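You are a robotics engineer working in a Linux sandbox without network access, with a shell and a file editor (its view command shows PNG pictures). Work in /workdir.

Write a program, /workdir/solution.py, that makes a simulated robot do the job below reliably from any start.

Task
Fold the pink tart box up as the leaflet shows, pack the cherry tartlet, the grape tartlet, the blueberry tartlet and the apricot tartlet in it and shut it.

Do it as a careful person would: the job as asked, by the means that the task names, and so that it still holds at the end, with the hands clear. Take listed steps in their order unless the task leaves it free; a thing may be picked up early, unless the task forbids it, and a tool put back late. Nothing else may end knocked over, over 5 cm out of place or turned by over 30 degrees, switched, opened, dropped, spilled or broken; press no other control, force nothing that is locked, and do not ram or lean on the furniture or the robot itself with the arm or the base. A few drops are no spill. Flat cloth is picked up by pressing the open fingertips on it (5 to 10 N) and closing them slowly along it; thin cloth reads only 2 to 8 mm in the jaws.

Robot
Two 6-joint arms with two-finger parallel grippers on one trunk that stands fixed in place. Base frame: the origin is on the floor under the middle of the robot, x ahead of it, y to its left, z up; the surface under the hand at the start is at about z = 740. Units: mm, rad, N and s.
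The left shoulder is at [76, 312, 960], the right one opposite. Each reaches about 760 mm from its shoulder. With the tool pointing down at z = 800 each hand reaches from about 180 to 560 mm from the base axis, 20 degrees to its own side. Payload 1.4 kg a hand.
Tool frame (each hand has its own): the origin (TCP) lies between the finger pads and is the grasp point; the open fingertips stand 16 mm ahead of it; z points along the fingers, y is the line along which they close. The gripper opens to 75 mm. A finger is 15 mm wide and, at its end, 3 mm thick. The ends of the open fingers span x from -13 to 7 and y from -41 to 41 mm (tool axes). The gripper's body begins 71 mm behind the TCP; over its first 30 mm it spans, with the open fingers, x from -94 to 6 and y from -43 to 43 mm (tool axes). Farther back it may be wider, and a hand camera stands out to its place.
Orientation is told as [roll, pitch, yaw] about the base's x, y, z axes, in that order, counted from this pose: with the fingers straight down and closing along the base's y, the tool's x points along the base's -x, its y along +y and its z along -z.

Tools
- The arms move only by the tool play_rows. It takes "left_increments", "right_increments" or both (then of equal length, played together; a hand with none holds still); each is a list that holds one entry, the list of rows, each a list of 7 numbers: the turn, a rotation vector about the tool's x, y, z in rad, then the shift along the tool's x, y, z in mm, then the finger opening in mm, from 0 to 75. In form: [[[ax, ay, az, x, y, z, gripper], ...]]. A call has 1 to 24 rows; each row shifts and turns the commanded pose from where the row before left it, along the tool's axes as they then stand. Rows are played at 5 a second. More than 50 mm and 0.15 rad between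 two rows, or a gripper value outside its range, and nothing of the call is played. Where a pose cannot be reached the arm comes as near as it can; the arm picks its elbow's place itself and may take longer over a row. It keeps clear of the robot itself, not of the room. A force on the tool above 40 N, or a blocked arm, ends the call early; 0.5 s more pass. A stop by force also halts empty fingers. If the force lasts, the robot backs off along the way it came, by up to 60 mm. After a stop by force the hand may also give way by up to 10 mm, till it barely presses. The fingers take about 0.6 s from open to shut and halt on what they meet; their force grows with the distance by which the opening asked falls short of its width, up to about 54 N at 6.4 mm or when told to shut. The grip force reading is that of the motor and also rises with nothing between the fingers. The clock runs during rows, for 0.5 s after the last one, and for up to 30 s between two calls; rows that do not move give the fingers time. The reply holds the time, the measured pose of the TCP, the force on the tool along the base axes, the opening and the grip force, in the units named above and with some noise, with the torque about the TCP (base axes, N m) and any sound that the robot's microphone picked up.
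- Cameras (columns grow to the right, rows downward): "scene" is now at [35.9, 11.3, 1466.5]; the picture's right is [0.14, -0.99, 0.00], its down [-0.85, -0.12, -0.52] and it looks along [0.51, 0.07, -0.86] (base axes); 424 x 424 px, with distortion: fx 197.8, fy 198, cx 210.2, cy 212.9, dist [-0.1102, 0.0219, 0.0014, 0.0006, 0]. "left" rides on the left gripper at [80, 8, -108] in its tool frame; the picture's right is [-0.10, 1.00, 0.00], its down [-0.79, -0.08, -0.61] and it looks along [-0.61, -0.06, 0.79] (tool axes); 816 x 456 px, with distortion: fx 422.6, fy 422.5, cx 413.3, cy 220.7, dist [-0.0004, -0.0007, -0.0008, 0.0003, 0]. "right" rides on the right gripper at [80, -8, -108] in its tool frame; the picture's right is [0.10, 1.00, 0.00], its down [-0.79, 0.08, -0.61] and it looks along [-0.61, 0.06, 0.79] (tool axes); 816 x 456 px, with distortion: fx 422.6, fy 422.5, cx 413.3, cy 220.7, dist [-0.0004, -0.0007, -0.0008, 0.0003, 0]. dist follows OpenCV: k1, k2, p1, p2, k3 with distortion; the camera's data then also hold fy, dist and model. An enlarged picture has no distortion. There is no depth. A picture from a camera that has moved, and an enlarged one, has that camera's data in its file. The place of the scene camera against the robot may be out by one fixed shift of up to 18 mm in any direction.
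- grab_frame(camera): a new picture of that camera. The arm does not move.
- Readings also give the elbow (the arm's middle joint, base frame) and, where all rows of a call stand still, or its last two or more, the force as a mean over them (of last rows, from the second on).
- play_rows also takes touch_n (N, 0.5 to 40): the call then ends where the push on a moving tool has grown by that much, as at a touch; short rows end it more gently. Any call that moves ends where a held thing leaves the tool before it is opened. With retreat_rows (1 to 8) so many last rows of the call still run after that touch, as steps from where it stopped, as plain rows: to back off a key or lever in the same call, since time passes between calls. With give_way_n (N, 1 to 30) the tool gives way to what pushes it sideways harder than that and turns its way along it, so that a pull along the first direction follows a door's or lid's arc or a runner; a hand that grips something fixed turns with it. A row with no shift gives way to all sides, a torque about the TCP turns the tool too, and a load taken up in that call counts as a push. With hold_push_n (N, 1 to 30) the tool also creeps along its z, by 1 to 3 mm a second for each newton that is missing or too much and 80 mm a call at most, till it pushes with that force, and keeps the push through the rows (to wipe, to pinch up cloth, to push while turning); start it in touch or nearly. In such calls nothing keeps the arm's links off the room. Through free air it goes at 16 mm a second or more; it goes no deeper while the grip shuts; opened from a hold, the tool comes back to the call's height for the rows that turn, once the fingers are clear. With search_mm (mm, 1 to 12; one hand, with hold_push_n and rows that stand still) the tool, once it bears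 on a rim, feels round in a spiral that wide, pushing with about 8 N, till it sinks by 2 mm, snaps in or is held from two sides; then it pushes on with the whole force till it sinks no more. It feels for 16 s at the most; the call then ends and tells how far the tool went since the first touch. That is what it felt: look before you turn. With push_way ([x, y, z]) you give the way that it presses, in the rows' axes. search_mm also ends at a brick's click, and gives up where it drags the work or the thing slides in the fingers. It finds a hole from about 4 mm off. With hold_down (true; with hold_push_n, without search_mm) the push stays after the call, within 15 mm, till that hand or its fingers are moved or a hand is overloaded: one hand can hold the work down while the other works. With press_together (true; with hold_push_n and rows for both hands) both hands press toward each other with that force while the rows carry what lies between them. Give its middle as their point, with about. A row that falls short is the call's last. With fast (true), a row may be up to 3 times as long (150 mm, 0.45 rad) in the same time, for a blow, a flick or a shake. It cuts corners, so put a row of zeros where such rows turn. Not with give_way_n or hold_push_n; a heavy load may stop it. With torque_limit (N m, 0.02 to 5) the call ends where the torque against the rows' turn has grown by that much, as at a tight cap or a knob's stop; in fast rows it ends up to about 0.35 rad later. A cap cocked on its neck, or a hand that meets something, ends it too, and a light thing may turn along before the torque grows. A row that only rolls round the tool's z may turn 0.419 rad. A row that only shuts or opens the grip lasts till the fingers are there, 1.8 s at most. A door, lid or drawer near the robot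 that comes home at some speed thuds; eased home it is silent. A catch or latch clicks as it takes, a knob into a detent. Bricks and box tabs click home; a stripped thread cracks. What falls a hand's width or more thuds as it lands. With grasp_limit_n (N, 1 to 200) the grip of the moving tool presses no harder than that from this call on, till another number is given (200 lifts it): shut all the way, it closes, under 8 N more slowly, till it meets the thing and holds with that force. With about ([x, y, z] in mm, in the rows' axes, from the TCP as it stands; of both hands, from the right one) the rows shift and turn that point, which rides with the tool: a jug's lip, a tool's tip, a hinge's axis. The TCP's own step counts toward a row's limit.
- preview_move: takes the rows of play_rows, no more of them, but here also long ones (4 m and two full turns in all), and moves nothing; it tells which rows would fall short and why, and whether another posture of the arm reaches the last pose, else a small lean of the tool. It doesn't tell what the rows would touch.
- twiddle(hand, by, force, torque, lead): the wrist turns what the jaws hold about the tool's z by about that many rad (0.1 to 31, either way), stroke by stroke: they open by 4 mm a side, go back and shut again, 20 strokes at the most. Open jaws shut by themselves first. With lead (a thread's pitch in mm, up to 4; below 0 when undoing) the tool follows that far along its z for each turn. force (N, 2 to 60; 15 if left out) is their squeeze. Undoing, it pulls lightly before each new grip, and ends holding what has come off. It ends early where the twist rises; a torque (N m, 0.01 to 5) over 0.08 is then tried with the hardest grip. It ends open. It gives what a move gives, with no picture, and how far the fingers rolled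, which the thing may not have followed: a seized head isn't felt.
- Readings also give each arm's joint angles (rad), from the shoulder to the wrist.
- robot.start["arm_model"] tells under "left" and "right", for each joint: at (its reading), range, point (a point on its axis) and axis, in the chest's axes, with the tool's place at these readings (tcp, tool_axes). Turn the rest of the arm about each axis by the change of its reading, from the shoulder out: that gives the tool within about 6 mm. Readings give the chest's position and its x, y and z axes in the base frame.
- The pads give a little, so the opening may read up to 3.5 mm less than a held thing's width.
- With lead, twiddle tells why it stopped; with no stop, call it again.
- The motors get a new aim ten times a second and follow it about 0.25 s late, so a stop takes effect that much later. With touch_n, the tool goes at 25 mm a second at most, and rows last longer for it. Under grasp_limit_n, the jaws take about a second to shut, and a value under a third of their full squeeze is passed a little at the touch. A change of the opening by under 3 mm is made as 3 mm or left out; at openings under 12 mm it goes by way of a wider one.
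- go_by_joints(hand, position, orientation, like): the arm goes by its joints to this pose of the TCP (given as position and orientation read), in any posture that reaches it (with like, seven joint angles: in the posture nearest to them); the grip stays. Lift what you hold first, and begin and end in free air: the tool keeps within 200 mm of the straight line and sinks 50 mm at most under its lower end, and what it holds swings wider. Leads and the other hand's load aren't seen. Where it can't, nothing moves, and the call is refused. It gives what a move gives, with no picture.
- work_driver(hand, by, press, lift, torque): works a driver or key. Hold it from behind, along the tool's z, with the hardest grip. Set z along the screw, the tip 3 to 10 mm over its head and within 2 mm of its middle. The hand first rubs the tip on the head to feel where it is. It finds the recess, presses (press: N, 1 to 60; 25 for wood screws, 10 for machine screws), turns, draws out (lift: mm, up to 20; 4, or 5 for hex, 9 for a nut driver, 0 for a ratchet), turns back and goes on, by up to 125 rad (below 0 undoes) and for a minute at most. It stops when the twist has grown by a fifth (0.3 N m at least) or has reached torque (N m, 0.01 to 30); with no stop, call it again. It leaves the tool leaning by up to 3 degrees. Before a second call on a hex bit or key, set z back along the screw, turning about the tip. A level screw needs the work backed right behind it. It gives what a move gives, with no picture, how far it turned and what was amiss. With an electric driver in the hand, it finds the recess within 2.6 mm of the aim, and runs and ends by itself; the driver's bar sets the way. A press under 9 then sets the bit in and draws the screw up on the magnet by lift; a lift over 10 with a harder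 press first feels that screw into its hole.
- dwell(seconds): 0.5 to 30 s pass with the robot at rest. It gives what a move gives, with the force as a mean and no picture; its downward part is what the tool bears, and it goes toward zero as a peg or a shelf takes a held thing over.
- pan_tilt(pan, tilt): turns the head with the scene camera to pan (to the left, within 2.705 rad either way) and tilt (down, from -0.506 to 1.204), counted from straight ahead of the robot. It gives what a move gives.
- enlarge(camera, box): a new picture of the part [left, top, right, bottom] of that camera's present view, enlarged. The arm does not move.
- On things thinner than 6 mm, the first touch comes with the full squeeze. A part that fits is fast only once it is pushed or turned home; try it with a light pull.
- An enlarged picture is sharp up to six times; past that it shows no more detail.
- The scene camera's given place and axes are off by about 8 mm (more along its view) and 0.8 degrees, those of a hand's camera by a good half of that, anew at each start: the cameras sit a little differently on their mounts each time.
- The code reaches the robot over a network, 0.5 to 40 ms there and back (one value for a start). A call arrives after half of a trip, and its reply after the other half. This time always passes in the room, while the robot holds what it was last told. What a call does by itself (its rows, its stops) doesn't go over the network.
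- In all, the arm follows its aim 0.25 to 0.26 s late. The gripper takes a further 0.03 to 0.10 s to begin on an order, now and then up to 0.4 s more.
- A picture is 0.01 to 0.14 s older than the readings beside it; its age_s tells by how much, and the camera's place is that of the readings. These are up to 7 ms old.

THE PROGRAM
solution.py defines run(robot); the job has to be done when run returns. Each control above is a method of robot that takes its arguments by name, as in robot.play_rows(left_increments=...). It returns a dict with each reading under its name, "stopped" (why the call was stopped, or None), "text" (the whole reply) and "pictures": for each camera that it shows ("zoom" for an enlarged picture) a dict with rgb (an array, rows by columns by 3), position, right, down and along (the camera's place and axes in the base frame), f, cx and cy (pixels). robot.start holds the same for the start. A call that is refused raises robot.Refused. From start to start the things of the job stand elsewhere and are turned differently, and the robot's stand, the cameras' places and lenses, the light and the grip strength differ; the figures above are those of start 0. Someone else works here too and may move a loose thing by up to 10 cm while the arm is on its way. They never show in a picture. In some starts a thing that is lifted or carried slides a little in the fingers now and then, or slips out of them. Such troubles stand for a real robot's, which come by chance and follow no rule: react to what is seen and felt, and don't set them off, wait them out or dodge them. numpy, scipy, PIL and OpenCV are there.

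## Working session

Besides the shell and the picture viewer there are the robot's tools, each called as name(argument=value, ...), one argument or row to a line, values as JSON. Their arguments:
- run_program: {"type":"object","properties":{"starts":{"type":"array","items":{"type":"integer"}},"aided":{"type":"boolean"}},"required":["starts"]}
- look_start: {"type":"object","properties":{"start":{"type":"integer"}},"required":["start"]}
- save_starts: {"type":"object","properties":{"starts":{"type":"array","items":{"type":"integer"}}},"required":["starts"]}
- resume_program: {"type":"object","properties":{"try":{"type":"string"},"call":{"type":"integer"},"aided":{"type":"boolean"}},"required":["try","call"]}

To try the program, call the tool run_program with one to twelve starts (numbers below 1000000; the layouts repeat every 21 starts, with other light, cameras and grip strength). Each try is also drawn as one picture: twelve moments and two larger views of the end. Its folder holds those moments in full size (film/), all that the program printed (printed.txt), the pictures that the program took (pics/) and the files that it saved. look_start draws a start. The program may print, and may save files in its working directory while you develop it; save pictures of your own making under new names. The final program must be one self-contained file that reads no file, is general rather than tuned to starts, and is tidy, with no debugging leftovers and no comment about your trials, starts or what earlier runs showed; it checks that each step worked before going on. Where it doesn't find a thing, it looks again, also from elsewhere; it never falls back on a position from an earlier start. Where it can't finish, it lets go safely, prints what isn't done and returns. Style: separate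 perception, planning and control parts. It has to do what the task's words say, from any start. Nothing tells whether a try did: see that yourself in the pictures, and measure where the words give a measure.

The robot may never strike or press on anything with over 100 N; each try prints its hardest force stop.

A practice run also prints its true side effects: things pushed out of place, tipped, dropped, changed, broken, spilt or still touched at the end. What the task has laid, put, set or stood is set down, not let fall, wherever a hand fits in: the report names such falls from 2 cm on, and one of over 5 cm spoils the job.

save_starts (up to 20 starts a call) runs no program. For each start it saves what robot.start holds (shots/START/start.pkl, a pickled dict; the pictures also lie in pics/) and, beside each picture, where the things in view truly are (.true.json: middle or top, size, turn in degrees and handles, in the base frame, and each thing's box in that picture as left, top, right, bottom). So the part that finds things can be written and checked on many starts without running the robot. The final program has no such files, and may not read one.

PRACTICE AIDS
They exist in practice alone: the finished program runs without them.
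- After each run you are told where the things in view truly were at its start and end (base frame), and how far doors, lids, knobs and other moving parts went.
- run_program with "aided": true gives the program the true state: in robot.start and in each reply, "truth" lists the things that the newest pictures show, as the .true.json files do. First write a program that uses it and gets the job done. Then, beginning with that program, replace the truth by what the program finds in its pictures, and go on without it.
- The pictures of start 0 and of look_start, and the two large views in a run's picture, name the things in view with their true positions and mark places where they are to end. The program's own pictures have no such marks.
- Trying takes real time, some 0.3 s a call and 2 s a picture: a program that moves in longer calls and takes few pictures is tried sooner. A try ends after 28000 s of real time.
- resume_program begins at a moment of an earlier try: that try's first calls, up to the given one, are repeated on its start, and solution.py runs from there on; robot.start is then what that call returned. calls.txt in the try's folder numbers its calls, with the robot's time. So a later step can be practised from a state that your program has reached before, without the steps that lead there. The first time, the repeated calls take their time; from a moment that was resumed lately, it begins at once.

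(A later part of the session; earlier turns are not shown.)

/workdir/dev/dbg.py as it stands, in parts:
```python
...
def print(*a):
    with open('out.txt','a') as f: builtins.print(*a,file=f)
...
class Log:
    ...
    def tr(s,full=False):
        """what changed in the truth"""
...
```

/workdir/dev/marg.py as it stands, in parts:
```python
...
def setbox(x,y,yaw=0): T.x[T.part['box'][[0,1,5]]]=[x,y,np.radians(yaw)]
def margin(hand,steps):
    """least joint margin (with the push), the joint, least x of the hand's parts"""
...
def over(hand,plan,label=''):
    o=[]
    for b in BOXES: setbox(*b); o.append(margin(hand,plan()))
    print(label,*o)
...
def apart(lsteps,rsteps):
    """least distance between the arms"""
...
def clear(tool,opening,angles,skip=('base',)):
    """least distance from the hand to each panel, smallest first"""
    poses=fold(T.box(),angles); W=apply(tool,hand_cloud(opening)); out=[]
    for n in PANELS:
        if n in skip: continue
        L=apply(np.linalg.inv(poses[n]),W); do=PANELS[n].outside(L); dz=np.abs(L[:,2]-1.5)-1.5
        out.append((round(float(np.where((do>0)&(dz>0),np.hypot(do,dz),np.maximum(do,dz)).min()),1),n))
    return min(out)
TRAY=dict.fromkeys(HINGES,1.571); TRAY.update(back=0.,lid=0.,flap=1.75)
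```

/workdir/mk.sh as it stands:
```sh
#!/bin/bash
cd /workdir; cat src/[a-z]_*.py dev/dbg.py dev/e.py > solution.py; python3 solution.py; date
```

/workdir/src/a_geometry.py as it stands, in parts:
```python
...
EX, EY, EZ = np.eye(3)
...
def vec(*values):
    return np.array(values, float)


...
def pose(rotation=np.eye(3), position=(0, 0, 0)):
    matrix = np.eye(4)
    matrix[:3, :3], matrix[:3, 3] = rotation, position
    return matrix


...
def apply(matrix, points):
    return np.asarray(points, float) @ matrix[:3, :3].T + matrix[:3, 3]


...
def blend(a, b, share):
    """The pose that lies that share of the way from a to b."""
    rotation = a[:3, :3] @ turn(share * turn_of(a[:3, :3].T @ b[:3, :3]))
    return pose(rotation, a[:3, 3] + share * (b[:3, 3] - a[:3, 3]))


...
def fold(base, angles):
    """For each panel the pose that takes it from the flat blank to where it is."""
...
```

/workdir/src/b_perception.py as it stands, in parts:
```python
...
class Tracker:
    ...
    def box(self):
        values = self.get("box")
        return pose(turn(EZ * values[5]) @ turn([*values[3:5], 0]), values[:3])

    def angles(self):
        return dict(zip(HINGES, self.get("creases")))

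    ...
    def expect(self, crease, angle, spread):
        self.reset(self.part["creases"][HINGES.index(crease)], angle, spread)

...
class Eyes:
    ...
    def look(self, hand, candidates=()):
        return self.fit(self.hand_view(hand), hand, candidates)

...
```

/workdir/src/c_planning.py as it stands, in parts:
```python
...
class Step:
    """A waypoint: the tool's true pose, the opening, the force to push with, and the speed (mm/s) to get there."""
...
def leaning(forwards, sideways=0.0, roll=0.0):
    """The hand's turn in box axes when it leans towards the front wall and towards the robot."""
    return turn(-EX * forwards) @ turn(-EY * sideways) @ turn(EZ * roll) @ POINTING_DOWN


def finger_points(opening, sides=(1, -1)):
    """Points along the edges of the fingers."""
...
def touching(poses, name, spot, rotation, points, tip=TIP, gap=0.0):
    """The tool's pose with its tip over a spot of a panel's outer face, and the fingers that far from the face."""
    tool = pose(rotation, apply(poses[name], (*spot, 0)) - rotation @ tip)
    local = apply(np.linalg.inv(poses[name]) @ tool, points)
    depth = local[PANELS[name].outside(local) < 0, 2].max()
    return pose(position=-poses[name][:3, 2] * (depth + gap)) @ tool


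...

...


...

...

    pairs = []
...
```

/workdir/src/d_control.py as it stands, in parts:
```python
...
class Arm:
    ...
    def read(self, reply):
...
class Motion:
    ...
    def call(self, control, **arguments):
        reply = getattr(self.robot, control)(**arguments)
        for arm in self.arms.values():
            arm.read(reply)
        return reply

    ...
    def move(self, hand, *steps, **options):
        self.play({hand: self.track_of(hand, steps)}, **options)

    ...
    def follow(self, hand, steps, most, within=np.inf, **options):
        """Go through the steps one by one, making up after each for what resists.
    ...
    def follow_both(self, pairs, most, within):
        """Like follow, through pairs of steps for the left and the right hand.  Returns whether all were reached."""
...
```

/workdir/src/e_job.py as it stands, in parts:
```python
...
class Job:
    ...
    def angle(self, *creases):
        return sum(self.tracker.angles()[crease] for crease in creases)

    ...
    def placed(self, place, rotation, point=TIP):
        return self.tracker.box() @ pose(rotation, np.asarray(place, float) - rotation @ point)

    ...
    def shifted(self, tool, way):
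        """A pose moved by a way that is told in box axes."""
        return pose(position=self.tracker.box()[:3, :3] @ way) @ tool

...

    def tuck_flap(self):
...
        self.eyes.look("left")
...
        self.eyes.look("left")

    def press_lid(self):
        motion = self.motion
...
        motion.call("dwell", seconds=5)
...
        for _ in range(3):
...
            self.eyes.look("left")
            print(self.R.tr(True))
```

```bash
cd /workdir && python3 - <<'EOF'
p='src/c_planning.py'; s=open(p).read()
i=s.index('def plan_tuck')
s=s[:i]+'''def on_lid(box, angles, rise, lever, force=1.5):
    """The step that has the right hand's shut fingers on the lid, which slopes up at an angle."""
    poses = fold(box, {**angles, "back": np.pi / 2, "lid": np.pi / 2 - rise})
    return Step(touching(poses, "lid", (0, -135.5 - lever), box[:3, :3] @ leaning(-0.45, 0.3), finger_points(0)),
                0, force * poses["lid"][:3, 2], 50)


def plan_tuck(box, angles, rise, lever):
    """Pairs of steps: the backs of the left fingers bend the flap in by its edge, and the right ones take the lid down."""
    rotation, heel = box[:3, :3] @ leaning(0.72, 0, -np.pi / 2), vec(-19.3, 0, 0)

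    def left(place, force):
        return Step(pose(rotation, apply(box, place) - rotation @ heel), 60, -force * box[:3, 1], 50, point=heel)

    pairs = []
    for flap in np.linspace(angles["flap"] - 0.15, np.pi / 2 + rise - 0.14, 7):
        edge = apply(fold(np.eye(4), {"back": np.pi / 2, "lid": np.pi / 2 - rise, "flap": flap})["flap"], (0, -340, 0))
        pairs.append((left((0, edge[1], max(edge[2] + 4, 82)), 4 * max(flap - angles["flap"], 0)), on_lid(box, angles, rise, lever, 2.5)))
    for lower, y in ((0.37, 68), (0.31, 69), (0.26, 70.5), (0.21, 74), (0.16, 79)):
        pairs.append((left((0, y, 82), 3.5), on_lid(box, angles, lower, lever, 6)))
    return pairs
'''
open(p,'w').write(s)
p='src/e_job.py'; s=open(p).read()
i=s.index('    def tuck_flap')
s=s[:i]+'''    def tuck_flap(self):
        motion, rise, lever = self.motion, 0.43, 75
        motion.follow("right", [on_lid(self.tracker.box(), self.tracker.angles(), rise, at) for at in (95, 85, lever)], 10, 1.5)
        self.tracker.expect("lid", np.pi / 2 - rise, 0.05)
        first = plan_tuck(self.tracker.box(), self.tracker.angles(), rise, lever)[0][0]
        motion.move("left", Step(self.shifted(first.tool, vec(0, 30, 0)), 60))
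        self.eyes.look("left")
        pairs = plan_tuck(self.tracker.box(), self.tracker.angles(), rise, lever)
        motion.follow_both(pairs, 10, 2.5)
        motion.move("left", Step(self.shifted(pairs[-1][0].tool, vec(0, 50, 10)), rows=4))
        self.eyes.look("left")

    def press_lid(self):
        motion = self.motion
        steps = [on_lid(self.tracker.box(), self.tracker.angles(), rise, 75, 5) for rise in (0.1, 0.05, 0)]
        motion.follow("right", steps, 10, 1.5)
        motion.move("right", Step(steps[-1].tool, push=-10 * EZ, rows=3))
        motion.call("dwell", seconds=5)
        motion.move("right", Step(self.shifted(steps[-1].tool, 3 * EZ), rows=3), Step(self.shifted(steps[-1].tool, vec(0, -90, 110))))
        for _ in range(3):
            motion.call("dwell", seconds=15)
            self.eyes.look("left")
            print(self.R.tr(True))
'''
open(p,'w').write(s)
EOF
./mk.sh; cat > tmp/t.py <<'EOF'
exec(open('/workdir/dev/marg.py').read())
A=dict(TRAY); A['far wing']=A['near wing']=1.66; A['flap']=0.95
over('left',lambda: [p[0] for p in plan_tuck(T.box(),A,0.43,75)],'tuck l')
over('right',lambda: [p[1] for p in plan_tuck(T.box(),A,0.43,75)],'tuck r')
setbox(375,-152,-12); pairs=plan_tuck(T.box(),A,0.43,75)
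print(margin('left',[p[0] for p in pairs]),[apply(np.linalg.inv(T.box())@s.tool,s.point)[1:].round().tolist() for s,_ in pairs])
print(clear(pairs[-4][0].tool,60,{**A,'back':1.57,'lid':1.26,'flap':1.85},('flap',)), apart([pairs[6][0],pairs[-3][0]],[pairs[6][1],pairs[-3][1]]))
a=J.placed((0,150,130),leaning(0.95)); b=J.shifted(pairs[0][0].tool,vec(0,30,0))
print([clear(blend(a,b,k),60,{**A,'back':1.57,'lid':1.14}) for k in (0,0.3,0.5,0.7,1)],[round(apply(blend(a,b,k),vec(80,8,-108))[2]-740) for k in (0,.5,1)])
EOF
python3 tmp/t.py
```

```text
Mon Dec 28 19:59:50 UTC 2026
tuck l 1.01j4x343 1.09j4x318 0.95j4x358 1.05j4x343 0.95j4x334
tuck r 0.88j2x254 0.87j2x247 0.89j2x261 0.98j2x271 0.77j2x236
0.87j4x330 [[101.0, 109.0], [98.0, 102.0], [94.0, 96.0], [89.0, 91.0], [83.0, 87.0], [76.0, 83.0], [69.0, 82.0], [68.0, 82.0], [69.0, 82.0], [70.0, 82.0], [74.0, 82.0], [79.0, 82.0]]
(2.3, 'lid') (54, 0, 0)
[(65.7, 'flap'), (49.6, 'flap'), (40.1, 'flap'), (31.8, 'flap'), (32.5, 'flap')] [195, 145, 125]
```

```bash
cd /workdir; wc -l src/*.py dev/*.py; cat mk.sh; cat dev/e.py
```

```text
   222 src/a_geometry.py
   468 src/b_perception.py
   272 src/c_planning.py
   285 src/d_control.py
   346 src/e_job.py
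    26 dev/an1.py
    39 dev/an2.py
    38 dev/blk.py
    14 dev/brief.py
    16 dev/coll.py
   105 dev/dbg.py
    43 dev/dry.py
    41 dev/e.py
    60 dev/fing.py
    68 dev/flat.py
    44 dev/kin.py
    75 dev/lib0.py
    59 dev/marg.py
    22 dev/mont.py
    23 dev/pin.py
    14 dev/reach.py
    25 dev/util.py
  2305 total
#!/bin/bash
cd /workdir; cat src/[a-z]_*.py dev/dbg.py dev/e.py > solution.py; python3 solution.py; date
def prep(J):
    J.find_box(); J.calibrate('right')
    if type(J.R.r).__name__=='Fake': J.tracker.x[J.tracker.part['box'][:2]]=[400,-195]
    J.slide_box((403,-195)); J.park('right'); J.calibrate('left')
def sides(J):
    J.hold('left',(0,168),leaning(0.5))
    for s in ('near','far'): J.crease([s+' side'],0,48.8,1.63,1.28)
    J.let_go('left')
def inner(J):
    J.R.verbose=True
    J.park('left'); J.crease(['rim','inner'],-16,54.3,1,0.26)
def ears(J):
    J.R.verbose=False
    for s,rot in (('near',leaning(0.5,0,-0.6)),('far',leaning(0.55,0.35))):
        J.grip_side(s+' side',1.5); J.turn_ear('left',s+' front ear',lambda a: rot); J.leave_side(s+' side')
def pre(J):
    J.R.verbose=True; J.crease_front()
def roll(J):
    J.R.verbose=True; J.roll_front()
def rim(J):
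    J.R.verbose=True; J.park('left'); J.press_rim()
def bears(J):
    J.R.verbose=False; J.park('right'); J.hold('left',(0,12),leaning(0.48,0.2))
    for s,rot in (('near',leaning(-0.3,0,-0.8)),('far',leaning(-0.4,0.2))): J.turn_ear('right',s+' back ear',lambda a: rot)
def wings(J):
    J.let_go('left')
    for s in ('near','far'): J.crease([s+' wing'],-230,41.3,1.7,1.55)
def flap(J):
    J.crease(['flap'],-25,41.5,1.15,0.95)
def carry(J):
    J.hold('left',(-10,15),leaning(0.5,0.5,-0.8)); J.carry_lid()
def lower(J):
    J.R.verbose=True; J.let_go('left'); J.lower_lid()
def tuck(J):
    J.R.verbose=True; J.tuck_flap()
def press(J):
    J.R.verbose=True; J.press_lid()
STAGES=[prep,sides,inner,ears,pre,roll,rim,bears,wings,flap,carry,lower,tuck,press]
def exp(J,n):
    for k in range(getattr(J,'stage',0),len(STAGES)):
        STAGES[k](J); J.stage=k+1; mark(J,STAGES[k].__name__)
```

resume_program(
  try="058_start12",
  call=491,
  aided=true,
)

```text
start 12: the program ran to its end; ended at 915 s after 47 calls; force stops 0; side effects: none; picture: runs/059_start12/film.png
truly, at the start (base frame, mm): pink tart box middle [510.0, -142.0, 742.0], turned 180.0 degrees; cherry tartlet middle [628.0, 162.0, 762.0], turned 96.0 degrees; pink tart box inside top [510.0, -143.0, 743.0], turned 180.0 degrees; grape tartlet middle [619.0, 248.0, 762.0], turned 119.0 degrees; blueberry tartlet middle [528.0, 151.0, 762.0], turned 142.0 degrees; apricot tartlet middle [519.0, 237.0, 762.0], turned 165.0 degrees; pink tart box right side middle [404.0, -141.0, 742.0], turned to -0.0 degrees (shut 90.0, open 0.0); pink tart box right front ear middle [404.0, -29.0, 741.0], turned to 0.0 degrees (shut 90.0, open 0.0); pink tart box right back ear middle [404.0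, -252.0, 742.0], turned to -0.0 degrees (shut 90.0, open 0.0); pink tart box front wall middle [510.0, -30.0, 741.0], turned to 0.0 degrees (shut 90.0, open 0.0); pink tart box wall top middle [510.0, -2.0, 741.0], turned to -0.0 degrees (shut 90.0, open 0.0); pink tart box inner wall middle [510.0, 25.0, 741.0], turned to -0.0 degrees (shut 90.0, open 0.0); pink tart box back wall middle [510.0, -253.0, 742.0], turned to -0.0 degrees (shut 90.0, open 0.0); pink tart box right lid wing middle [414.0, -362.0, 741.0], turned to 0.0 degrees (shut 90.0, open 0.0); pink tart box left side middle [616.0, -142.0, 742.0], turned to -0.0 degrees (shut 90.0, open 0.0); pink tart box left front ear middle [616.0, -29.0, 741.0], turned to 0.0 degrees (shut 90.0, open 0.0)
truly, at the end (base frame, mm): pink tart box middle [379.0, -155.0, 741.0], turned 169.0 degrees; cherry tartlet middle [628.0, 162.0, 762.0], turned 96.0 degrees; blueberry tartlet middle [528.0, 151.0, 762.0], turned 142.0 degrees; apricot tartlet middle [519.0, 237.0, 762.0], turned 165.0 degrees; pink tart box wall top middle [395.0, -73.0, 790.0], turned to 92.0 degrees (shut 90.0, open 0.0); pink tart box lid flap middle [393.0, -82.0, 810.0], turned to 88.7 degrees (shut 90.0, open 0.0); pink tart box front wall middle [396.0, -69.0, 766.0], turned to 89.4 degrees (shut 90.0, open 0.0); pink tart box lid middle [377.0, -165.0, 810.0], turned to 80.0 degrees (shut 90.0, open 0.0); pink tart box back wall middle [363.0, -241.0, 766.0], turned to 86.1 degrees (shut 90.0, open 0.0); pink tart box right lid wing middle [305.0, -143.0, 792.0], turned to 96.6 degrees (shut 90.0, open 0.0); pink tart box left lid wing middle [454.0, -172.0, 792.0], turned to 90.2 degrees (shut 90.0, open 0.0); pink tart box right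 side middle [299.0, -139.0, 766.0], turned to 89.9 degrees (shut 90.0, open 0.0); pink tart box left side middle [459.0, -170.0, 766.0], turned to 90.3 degrees (shut 90.0, open 0.0); pastry board middle [573.0, 200.0, 746.0], turned 96.0 degrees; box leaflet middle [787.0, -235.0, 873.0], turned -96.0 degrees
truly, parts that move: pink tart box right side turns from 90 (shut) to 0 (open) degrees: -0 at the start, -0 to 90 on the way, 89.9 at the end; pink tart box right front ear turns from 90 (shut) to 0 (open) degrees: 0 at the start, 0 to 0 on the way, 0 at the end; pink tart box right back ear turns from 90 (shut) to 0 (open) degrees: -0 at the start, -0 to 90.1 on the way, 89.3 at the end; pink tart box front wall turns from 90 (shut) to 0 (open) degrees: 0 at the start, 0 to 89.9 on the way, 89.4 at the end; pink tart box wall top turns from 90 (shut) to 0 (open) degrees: -0 at the start, -0 to 92 on the way, 92 at the end; pink tart box inner wall turns from 90 (shut) to 0 (open) degrees: -0 at the start, -0 to 87.7 on the way, 87.2 at the end; pink tart box back wall turns from 90 (shut) to 0 (open) degrees: -0 at the start, -0.1 to 90.5 on the way, 86.1 at the end; pink tart box right lid wing turns from 90 (shut) to 0 (open) degrees: 0 at the start, 0 to 165.1 on the way, 96.6 at the end
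```

```bash
cd /workdir; cut -c1-190 runs/059_start12/out.txt | head -90; ls runs/059_start12 runs/059_start12/film
```

```text
resumed /workdir/runs/058_start12/cp491.pkl
#492 tuck_flap r[3 1 95] e[3 2 3] F[-1 -1 -2] g0/43 | (375,-152,1)y-11 NS=90 FS=90 FBE=90 front=89 rim=92 inner=88 back=90 lid=65 flap=53 NW=97 FW=90 
#493 tuck_flap r[2 -1 91] e[2 1 -2] F[-3 -2 0] g0/42 | NBE=90 lid=67 
#494 tuck_flap r[-0 -2 93] e[-0 -1 0] F[-0 2 -2] g0/42 | (375,-151,1)y-12 lid=65 
#495 tuck_flap r[-2 -6 92] e[-2 4 4] F[-0 0 3] g0/42 | (374,-151,1)y-12 
#496 tuck_flap r[-5 -9 80] e[-5 1 -9] F[0 1 3] g0/42 | lid=72 
#497 tuck_flap r[-2 -13 87] e[-2 -2 -2] F[2 1 0] g0/42 | (375,-151,1)y-11 lid=66 
#498 tuck_flap r[-2 -14 87] e[-2 -4 -2] F[-2 -0 0] g0/42 | 
#499 tuck_flap r[-1 -11 86] e[-1 -0 -2] F[-4 -1 2] g0/42 | (376,-149,1)y-11 
#500 tuck_flap r[2 -16 89] e[2 4 4] F[3 1 -1] g0/43 | (377,-149,1)y-11 back=89 lid=65 
#501 tuck_flap r[2 -18 86] e[2 2 2] F[2 2 1] g0/42 | lid=67 
#502 tuck_flap r[2 -19 83] e[2 1 -1] F[-3 1 1] g0/43 | lid=69 
#503 tuck_flap r[1 -22 86] e[1 -3 1] F[-0 -1 -1] g0/42 | lid=66 
#504 tuck_flap r[-2 -20 82] e[-2 -1 -2] F[-2 -2 2] g0/42 | back=90 lid=67 
#505 tuck_flap l[28 139 81][-31 139 82] e[-2 1 -3] F[6 -2 -2] g60/0 | (377,-148,2)y-11 FFE=90 
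  look#506 l 0.54 69 err(3,-3,-0) 
#507 follow_both l[29 112 82][-31 112 82] e[-1 4 -2] F[-4 3 -1] g60/0 r[-4 -19 80] e[-4 0 -4] F[-3 -2 2] g0/42 | (376,-144,1)y-12 flap=54 
#508 follow_both l[-21 106 91][39 107 93] e[9 -1 8] F[-4 3 1] g60/0 r[1 -19 87] e[1 1 3] F[-1 -1 -1] g0/42 | (382,-143,1)y-13 lid=63 flap=63 
#509 follow_both l[-25 105 85][35 105 86] e[5 -3 1] F[2 1 2] g60/0 r[-0 -18 85] e[-0 1 1] F[-1 0 4] g0/42 | (381,-143,1)y-12 back=89 lid=65 flap=65 
#510 follow_both l[-27 107 85][33 106 86] e[3 -1 2] F[-5 4 0] g60/0 r[-1 -18 85] e[-1 2 1] F[0 -1 4] g0/42 | (380,-143,1)y-11 flap=62 
#511 follow_both l[-29 104 79][30 104 79] e[0 -2 2] F[1 2 2] g60/0 r[0 -20 84] e[0 -1 -0] F[3 1 0] g0/42 | (380,-145,1)y-11 back=88 lid=68 flap=64 
#512 follow_both l[-30 105 76][30 106 76] e[-0 0 -1] F[0 0 2] g60/0 r[1 -21 83] e[1 -1 -1] F[4 -0 1] g0/42 | (380,-145,1)y-10 
#513 follow_both l[29 100 71][-31 101 71] e[-1 -0 0] F[-5 4 1] g60/0 r[1 -20 83] e[1 -1 -1] F[3 -1 -1] g0/42 | flap=72 
#514 follow_both l[30 93 67][-30 94 66] e[0 -2 1] F[1 2 2] g60/0 r[-0 -21 84] e[-0 -1 0] F[1 -2 -2] g0/42 | (379,-147,1)y-11 lid=69 flap=79 
#515 follow_both l[30 88 60][-30 88 60] e[-0 -2 -1] F[-6 6 0] g60/0 r[-1 -20 83] e[-1 -1 -1] F[-4 -3 2] g0/42 | (379,-148,1)y-11 lid=70 flap=87 
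#516 follow_both l[29 83 58][-30 83 58] e[-1 0 1] F[-4 7 0] g60/0 r[-1 -20 83] e[-1 -1 -1] F[-2 -3 1] g0/42 | flap=94 
#517 follow_both l[30 72 56][-30 72 56] e[-0 -4 0] F[-4 6 0] g60/0 r[-1 -20 84] e[-1 -1 -1] F[-1 -4 1] g0/42 | flap=110 
#518 follow_both l[-29 73 55][31 73 55] e[1 -3 -1] F[5 -2 -2] g60/0 r[0 -19 84] e[0 0 0] F[2 -2 2] g0/43 | (379,-150,1)y-11 flap=106 
#519 follow_both l[-28 78 55][32 78 56] e[2 2 -0] F[5 -2 -1] g60/0 r[0 -19 84] e[0 1 0] F[1 -1 -0] g0/43 | (379,-151,1)y-11 back=87 lid=71 flap=100 
#520 follow_both l[-30 79 57][29 79 57] e[-1 3 1] F[-2 4 -1] g60/0 r[0 -18 85] e[0 1 1] F[3 -0 -0] g0/42 | (378,-152,1)y-10 flap=95 
#521 follow_both l[28 79 55][-32 78 56] e[-2 4 -0] F[0 2 -0] g60/0 r[-1 -18 81] e[-1 0 1] F[0 -2 8] g0/42 | lid=75 
#522 follow_both l[28 78 55][-31 78 56] e[-2 3 -0] F[-0 4 2] g60/0 r[-1 -17 80] e[-1 1 0] F[-5 -2 7] g0/43 | flap=96 
#523 follow_both l[-30 76 55][30 76 55] e[0 1 -1] F[-0 4 2] g60/0 r[1 -18 80] e[1 -0 -0] F[1 -0 6] g0/42 | (379,-153,1)y-11 flap=98 
#524 follow_both l[-29 76 55][30 76 55] e[1 -0 -1] F[3 2 2] g60/0 r[1 -16 80] e[1 -0 4] F[-1 -3 12] g0/43 | back=89 lid=72 flap=102 
#525 follow_both l[-30 76 55][30 76 55] e[0 0 -1] F[6 -0 -0] g60/0 r[1 -15 79] e[1 1 3] F[-4 -4 14] g0/42 | back=90 lid=71 flap=103 
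#526 follow_both l[30 76 55][-30 76 55] e[0 0 -1] F[3 2 -3] g60/0 r[1 -15 79] e[1 1 3] F[-6 -4 18] g0/42 | 
#527 tuck_flap l[-29 138 64][31 138 64] e[1 2 -2] F[4 -2 -2] g60/0 | (379,-155,1)y-11 lid=75 flap=94 
  look#528 l 0.66 49 err(3,-3,-0) 
== CP 528 t=857 tuck | (379,-155,1)y-11 NS=90 FFE=90 NBE=90 front=89 rim=92 inner=87 back=90 lid=75 flap=94 NW=97 FW=90 
#529 press_lid r[-3 -11 70] e[-3 2 9] F[-8 -4 26] g0/42 | 
#530 press_lid r[-4 -10 69] e[-4 1 15] F[-5 -7 28] g0/42 | 
#532 press_lid r[2 -102 169] e[2 -0 5] F[0 2 -2] g0/43 | back=86 lid=80 flap=89 
  look#534 l 0.63 51 err(3,-3,-0) 
(379,-155,1)y-11 FFE=90 NBE=89 FBE=89 front=89 rim=92 inner=87 back=86 lid=80 flap=89 NW=97 FW=90 
  look#536 l 0.69 56 err(3,-3,-0) 
(379,-155,1)y-11 FFE=90 NBE=89 FBE=89 front=89 rim=92 inner=87 back=86 lid=80 flap=89 NW=97 FW=90 
  look#538 l 0.70 57 err(3,-3,-0) 
(379,-155,1)y-11 FFE=90 NBE=89 FBE=89 front=89 rim=92 inner=87 back=86 lid=80 flap=89 NW=97 FW=90 
== CP 538 t=914 press | (379,-155,1)y-11 FFE=90 NBE=89 FBE=89 front=89 rim=92 inner=87 back=86 lid=80 flap=89 NW=97 FW=90 
END 538 914.5 (379,-155,1)y-11 FFE=90 NBE=89 FBE=89 front=89 rim=92 inner=87 back=86 lid=80 flap=89 NW=97 FW=90 
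runs/059_start12:
calls.txt
cp528.pkl
cp538.pkl
film
film.png
log.pkl
look0506.pkl
look0528.pkl
look0534.pkl
look0536.pkl
look0538.pkl
o0506_left.jpg
o0528_left.jpg
o0534_left.jpg
o0536_left.jpg
o0538_left.jpg
out.txt
pics
printed.txt
solution.py

runs/059_start12/film:
00_527s.png
01_556s.png
02_586s.png
03_620s.png
04_654s.png
05_689s.png
06_728s.png
07_769s.png
08_811s.png
09_854s.png
10_899s.png
11_915s.png
```

View /workdir/runs/059_start12/film.png

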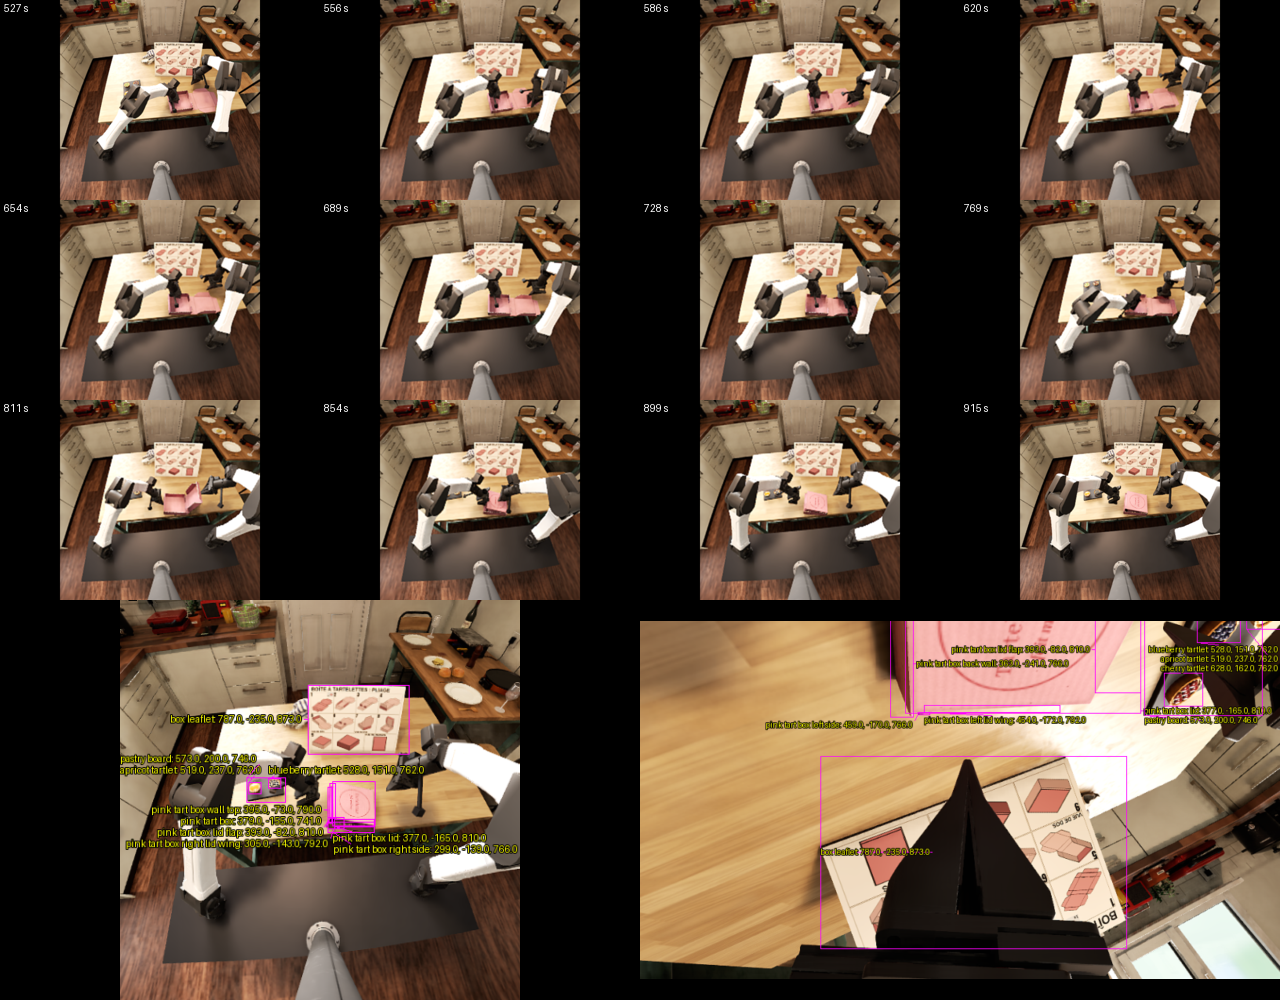

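```bash
cd /workdir; cat src/c_planning.py
```

```text
# ======================================================================================
# Planning
# ======================================================================================

CREASE_STRENGTH = 1.2e-3
WIDEST = 75.0
LEVEL, SLIDING = -0.03, 0.92


class Step:
    """A waypoint: the tool's true pose, the opening, the force to push with, and the speed (mm/s) to get there."""

    def __init__(self, tool, opening=None, push=(0, 0, 0), speed=100.0, rows=1, point=TIP, twist=(0, 0, 0)):
        self.tool, self.opening, self.speed, self.rows, self.point = tool, opening, speed, rows, point
        self.push = np.r_[push, twist + cross(tool[:3, :3] @ (point - TIP), vec(*push)) / 1000]


def pointing(frame, place, z, x, point=TIP):
    """The pose that has a point of the tool at a place, with the tool's axes as given, all in a frame."""
    rotation = axes(z, x)
    return frame @ pose(rotation, np.asarray(place, float) - rotation @ point)


def rest_after(bend):
    """The angle to which a crease springs back from a bend."""
    return 0.6 * max(bend - 0.3, 0.0)


def bend_for(rest):
    return min(rest / 0.6 + 0.3, np.pi)


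def crease_moment(crease, bend, rest):
    """N m that hold a crease at a bend."""
    length = np.linalg.norm(PANELS[crease].outline[0] - PANELS[crease].outline[-1])
    return CREASE_STRENGTH * length * np.clip((bend - rest) / (bend_for(rest) - rest), 0, 1)


def in_steps(openings, first):
    """Openings changed only by steps that the gripper makes."""
    made = []
    for opening in openings:
        if abs(opening - first) > 1.5:
            first += np.sign(opening - first) * max(abs(opening - first), 3.1)
        first = float(np.clip(first, 0, WIDEST))
        made.append(first)
    return made


def widest_foot(width, rest):
    """How far inside a crease one fingertip can stand while the other clears the panel's edge."""
    return min(WIDEST - 4.5 - width * np.cos(rest) - CARD / 2 * np.sin(rest), width + 7)


def plan_fold(width, rest, foot, bend, steepest):
    """Rows of (tilt, opening, angle of the panel, lever) that fold a raised panel towards the foot, up to a bend.

    At first the panel's edge sticks to the pad and the hand tilts with it.  Once it stands steeply enough to the pad,
    it slides up it until the two lie flush; from there on the fingertip presses its face.
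    """
    hinge, tilt, rows = vec(foot, -CARD / 2), LEVEL, []
    height, freed = width * np.sin(rest) - 0.5, None
    for angle in np.arange(rest, bend, 0.01):
        along, normal = vec(np.cos(angle), np.sin(angle)), vec(np.sin(angle), -np.cos(angle))
        edge = point = hinge + width * along + CARD / 2 * normal
        if freed is None and angle - tilt > (SLIDING + 0.1 if tilt < steepest else SLIDING):
            freed = angle, tilt
            peak = max(tilt, np.arcsin(min(0.6 * width / foot, 0.58)))
        if freed is None:
            if tilt >= steepest:
                break
            tilt, lever = np.arctan2(edge[1], edge[0]) - np.arcsin((height - 2 * (angle - rest)) / np.linalg.norm(edge)), width
        elif angle < np.pi / 2 + peak:
            tilt, lever = np.interp(angle, [freed[0], np.pi / 2 + peak], [freed[1], peak]), width
        else:
            lever = foot * np.sin(peak)
            point = hinge + lever * along + CARD / 2 * normal
            tilt = np.arctan2(point[1], point[0])
            if (edge - CARD * normal) @ unit(point) < 1:
                break
        rows.append((tilt, point @ [np.cos(tilt), np.sin(tilt)], angle, lever))
    chosen = rows[:1]
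    for row in rows:
        if chosen[-1][1] - row[1] > 3.1 and row[2] - chosen[-1][2] > 0.1 or row[2] - chosen[-1][2] > 0.3 or row is rows[-1]:
            chosen.append(row)
    return chosen


class Pinch:
    """Poses of a hand astride a crease: x runs outwards from the crease, z up from the table.

    The foot is the fingertip that stands inside the crease; a tilt raises the other one.
    """

    def __init__(self, poses, crease, along, side):
        panel = PANELS[crease]
        origin = panel.pivot * [1, 1, 0] + np.abs(panel.axis) * along
        self.frame, self.side = poses[panel.parent] @ pose(axes(EZ, cross(EZ, panel.axis)), origin), side

    def foot(self, opening):
        return TIP - self.side * EY * opening / 2

    def tool(self, tilt, opening, x, z):
        return pointing(self.frame, (x, 0, z), (np.sin(tilt), 0, -np.cos(tilt)), self.side * EY, self.foot(opening))

    def step(self, tilt, opening, x, z=3.5, press=0.0, moment=0.0, grip=None, speed=300.0, rows=1):
        """grip is the opening asked for, where that is not the one expected."""
        return Step(self.tool(tilt, opening, x, z), opening if grip is None else grip, -press * EZ, speed, rows,
                    self.foot(opening), -moment * self.frame[:3, 1])


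def leaning(forwards, sideways=0.0, roll=0.0):
    """The hand's turn in box axes when it leans towards the front wall and towards the robot."""
    return turn(-EX * forwards) @ turn(-EY * sideways) @ turn(EZ * roll) @ POINTING_DOWN


def finger_points(opening, sides=(1, -1)):
    """Points along the edges of the fingers."""
    z = np.arange(-62, 15.1, 1.0)
    back = np.interp(z, (-62, -35, 0, 12.3, 15), (-60, -42.2, -19.3, -8.7, -7))
    thick = np.interp(z, (-62, -10, 15), (27, 6.4, 2.2))
    return np.vstack([np.c_[x + 0 * z, side * (opening / 2 + y + 0 * z), z]
                      for side in sides for x in (6.5, back) for y in (0, thick)])


def hand_points():
    """Points along the edges of the shut fingers and of the gripper's body."""
    return np.vstack([finger_points(0), [(x, y, z) for x in (-94, 6) for y in (-43, 43) for z in range(-130, -70)]])


def touching(poses, name, spot, rotation, points, tip=TIP, gap=0.0):
    """The tool's pose with its tip over a spot of a panel's outer face, and the fingers that far from the face."""
    tool = pose(rotation, apply(poses[name], (*spot, 0)) - rotation @ tip)
    local = apply(np.linalg.inv(poses[name]) @ tool, points)
    depth = local[PANELS[name].outside(local) < 0, 2].max()
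    return pose(position=-poses[name][:3, 2] * (depth + gap)) @ tool


def astride(box, side, angle, along, height, lean, way):
    """The pose of a hand whose jaws stand either side of a side wall that is at an angle.

    The hand leans towards the front wall; way tells whether its camera is on that side (1) or not (-1).
    """
    outward = np.sign(PANELS[side].middle[0]) * EX
    return pointing(fold(box, {side: angle})[side], (HALF_WIDTH + height) * outward + (0, along, CARD / 2),
                    -np.cos(lean) * outward - np.sin(lean) * EY, way * EY)


def plan_ear(box, angles, ear, rotation, bend):
    """Steps that bring the shut fingers down outside an ear, that push it round, and that let it spring back.

    rotation gives the hand's turn in box axes for an angle of the ear.
    """
    panel, rest, radius = PANELS[ear], angles[ear], 42.0
    spot = np.sign(panel.middle) * (HALF_WIDTH + 24, 83.5 + radius)

    def step(angle, gap=0.0, pushing=False):
        poses = fold(box, {**angles, ear: angle})
        tool = touching(poses, ear, spot, box[:3, :3] @ rotation(angle), finger_points(0), gap=gap)
        force = crease_moment(ear, angle, rest) * 1000 / radius if pushing else 0.0
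        return Step(tool, 0, force * poses[ear][:3, 2], speed=70)

    first, back = step(rest, 9), max(rest, rest_after(bend))
    last = step(back, 5)
    return ([Step(pose(position=EZ * 50) @ first.tool, 0), first],
            [step(angle, pushing=True) for angle in np.linspace(rest, bend, 11)],
            [*(step(angle) for angle in np.linspace(bend, back, 5)[1:-1]), last, Step(pose(position=EZ * 50) @ last.tool)])


def plan_sweep(box, angles, creases, spot, rotation, bend, first=None):
    """Steps in which the shut fingers push a panel round its creases from its rest to a bend.

    rotation gives the hand's turn in box axes for each bend.
    """
    name, rest, steps = creases[-1], sum(angles[crease] for crease in creases), []
    lever = np.linalg.norm(cross(vec(*spot, CARD / 2) - PANELS[name].pivot, PANELS[name].axis))
    for angle in np.linspace(rest, bend, int(abs(bend - rest) * lever / 9) + 2):
        poses = fold(box, {**angles, **dict.fromkeys(creases, angle / len(creases))})
        tool = touching(poses, name, spot, box[:3, :3] @ rotation(angle), finger_points(0))
        tool[2, 3] += max(TABLE + 3.5 - apply(tool, TIP)[2], 0)
        force = crease_moment(name, angle / len(creases), rest / len(creases)) * 1000 / (lever + 7 * (len(creases) - 1))
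        steps.append(Step(tool, 0, force * poses[name][:3, 2], speed=70))
    return steps


def plan_raise(box, angles, bend):
    """Steps that slide the shut fingers over the table to behind the front wall and raise it to a bend."""
    steps = plan_sweep(box, angles, ["front"], (0, HALF_LENGTH + 40), lambda wall: leaning(np.interp(wall, (0.3, 1.1), (0.8, 1.0))), bend)
    clear = apply(fold(box, angles)["inner"], (0, 193, 0)) - box[:3, 3]
    first = steps[0].tool
    reach = max(clear @ box[:3, 1] + 14, 160) - (apply(first, TIP) - box[:3, 3]) @ box[:3, 1]
    low = pose(position=EZ * (TABLE + 2.5 - apply(first, TIP)[2])) @ first
    return [Step(pose(position=box[:3, 1] * way) @ low, 0, -2 * EZ - box[:3, 1], 70) for way in np.linspace(reach, 4, int(reach / 20) + 2)] + steps


def plan_roll(box, angles):
    """Steps that push the front wall up and roll the inner wall over, with the other finger behind the front wall."""
    front, doubled = angles["front"], angles["rim"] + angles["inner"]

    def step(wall, bend, tilt, lever):
        rim = min(max(0.55 * bend, bend - 0.5), 1.71)
        poses = fold(np.eye(4), {"front": wall, "rim": rim, "inner": bend - rim})
        rotation = leaning(tilt, 0.4 * np.clip(bend - 1.2, 0, 1))
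        tip = apply(touching(poses, "inner", (0, 142.5 + lever), rotation, finger_points(0, [-1])), TIP)
        inward = crease_moment("inner", bend / 2, doubled / 2) * 1000 / (lever + 4) * poses["inner"][:3, 2]
        outside = (apply(poses["front"], np.linspace((0, HALF_LENGTH, 0), (0, 137, 0))) - tip) @ rotation
        opening = min(outside[outside[:, 2] < 0, 1].max(initial=30 * (wall < 1.5)) + np.interp(bend, (1.5, 2), (5, 2)), 60)
        lacking = crease_moment("front", wall, front) * 1000 - cross(tip - PANELS["front"].pivot, inward)[0]
        finger = TIP - EY * opening / 2
        return Step(box @ pose(rotation, tip - rotation @ finger), opening,
                    box[:3, :3] @ (inward + poses["front"][:3, 2] * max(lacking, 0) / 45), 70, 1, finger)

    stages = np.array([(0, 0, 62, 32), (66, 42, 62, 32), (80, 50, 58, 32), (88, 66, 47, 32), (89, 88, 31, 33),
                       (88, 110, 16, 35), (88, 128, 5, 40), (89, 144, 0, 46)], float)
    stages[:, :3] = np.maximum(np.radians(stages[:, :3]), (front, doubled, 0))
    steps = [step(*stage) for stage in np.array([np.interp(np.arange(0, 7.1, 0.5), range(8), column) for column in stages.T]).T]
    for planned, opening in zip(steps, in_steps([planned.opening for planned in steps], steps[0].opening)):
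        planned.opening = opening
    lowest = Step(pose(position=EZ * (TABLE + 6 - apply(steps[-1].tool, TIP)[2])) @ steps[-1].tool, push=steps[-1].push[:3])
    return [Step(pose(position=box[:3, 1] * 25) @ steps[0].tool, steps[0].opening), *steps, lowest]


def plan_carry(box, angles, back, lid):
    """Steps of a hand that holds the far wing by its corner, which turns in the jaws, and swings the lid up."""
    steps = []
    for share in np.linspace(0, 1, 15):
        state = {**angles, "back": angles["back"] + share * (back - angles["back"]), "lid": angles["lid"] + share * (lid - angles["lid"])}
        wing = fold(box, state)["far wing"]
        lean = np.interp(state["back"] + state["lid"], (0.3, 1.6), (0, 0.45))
        rotation = box[:3, :3] @ leaning(lean, 0, np.pi / 2)
        steps.append(Step(pose(rotation, apply(wing, (77 + 28, -255, CARD / 2)) - rotation @ (TIP - 9 * EZ)), speed=70))
    return steps


def plan_lower(box, angles):
    """Steps in which the shut fingers push the lid near its end: first the back wall goes home, then the lid comes down.

    They slide towards its crease all the while, so that their friction presses the box onto the table.
    """
    stages = np.array([(0, 0, 150, 0.6), (1.25, 0.1, 146, 0.7), (1.58, 0.3, 132, 0.7), (1.58, 0.75, 118, 0.6), (1.56, 1.2, 104, 0.5)])
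    stages[:, :2] = np.maximum(stages[:, :2], (angles["back"], angles["lid"]))
    steps = []
    for back, lid, lever, lean in np.array([np.interp(np.arange(0, 4.1, 0.2), range(5), column) for column in stages.T]).T:
        poses = fold(box, {**angles, "back": back, "lid": lid})
        steps.append(Step(touching(poses, "lid", (0, -135.5 - lever), box[:3, :3] @ leaning(-lean, 0.3), hand_points()),
                          0, poses["lid"][:3, 2], 70))
    return steps


def on_lid(box, angles, rise, lever, force=1.5):
    """The step that has the right hand's shut fingers on the lid, which slopes up at an angle."""
    poses = fold(box, {**angles, "back": np.pi / 2, "lid": np.pi / 2 - rise})
    return Step(touching(poses, "lid", (0, -135.5 - lever), box[:3, :3] @ leaning(-0.45, 0.3), finger_points(0)),
                0, force * poses["lid"][:3, 2], 50)


def plan_tuck(box, angles, rise, lever):
    """Pairs of steps: the backs of the left fingers bend the flap in by its edge, and the right ones take the lid down."""
    rotation, heel = box[:3, :3] @ leaning(0.72, 0, -np.pi / 2), vec(-19.3, 0, 0)

    def left(place, force):
        return Step(pose(rotation, apply(box, place) - rotation @ heel), 60, -force * box[:3, 1], 50, point=heel)

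    pairs = []
    for flap in np.linspace(angles["flap"] - 0.15, np.pi / 2 + rise - 0.14, 7):
        edge = apply(fold(np.eye(4), {"back": np.pi / 2, "lid": np.pi / 2 - rise, "flap": flap})["flap"], (0, -340, 0))
        pairs.append((left((0, edge[1], max(edge[2] + 4, 82)), 4 * max(flap - angles["flap"], 0)), on_lid(box, angles, rise, lever, 2.5)))
    for lower, y in ((0.37, 68), (0.31, 69), (0.26, 70.5), (0.21, 74), (0.16, 79)):
        pairs.append((left((0, y, 82), 3.5), on_lid(box, angles, lower, lever, 6)))
    return pairs
```

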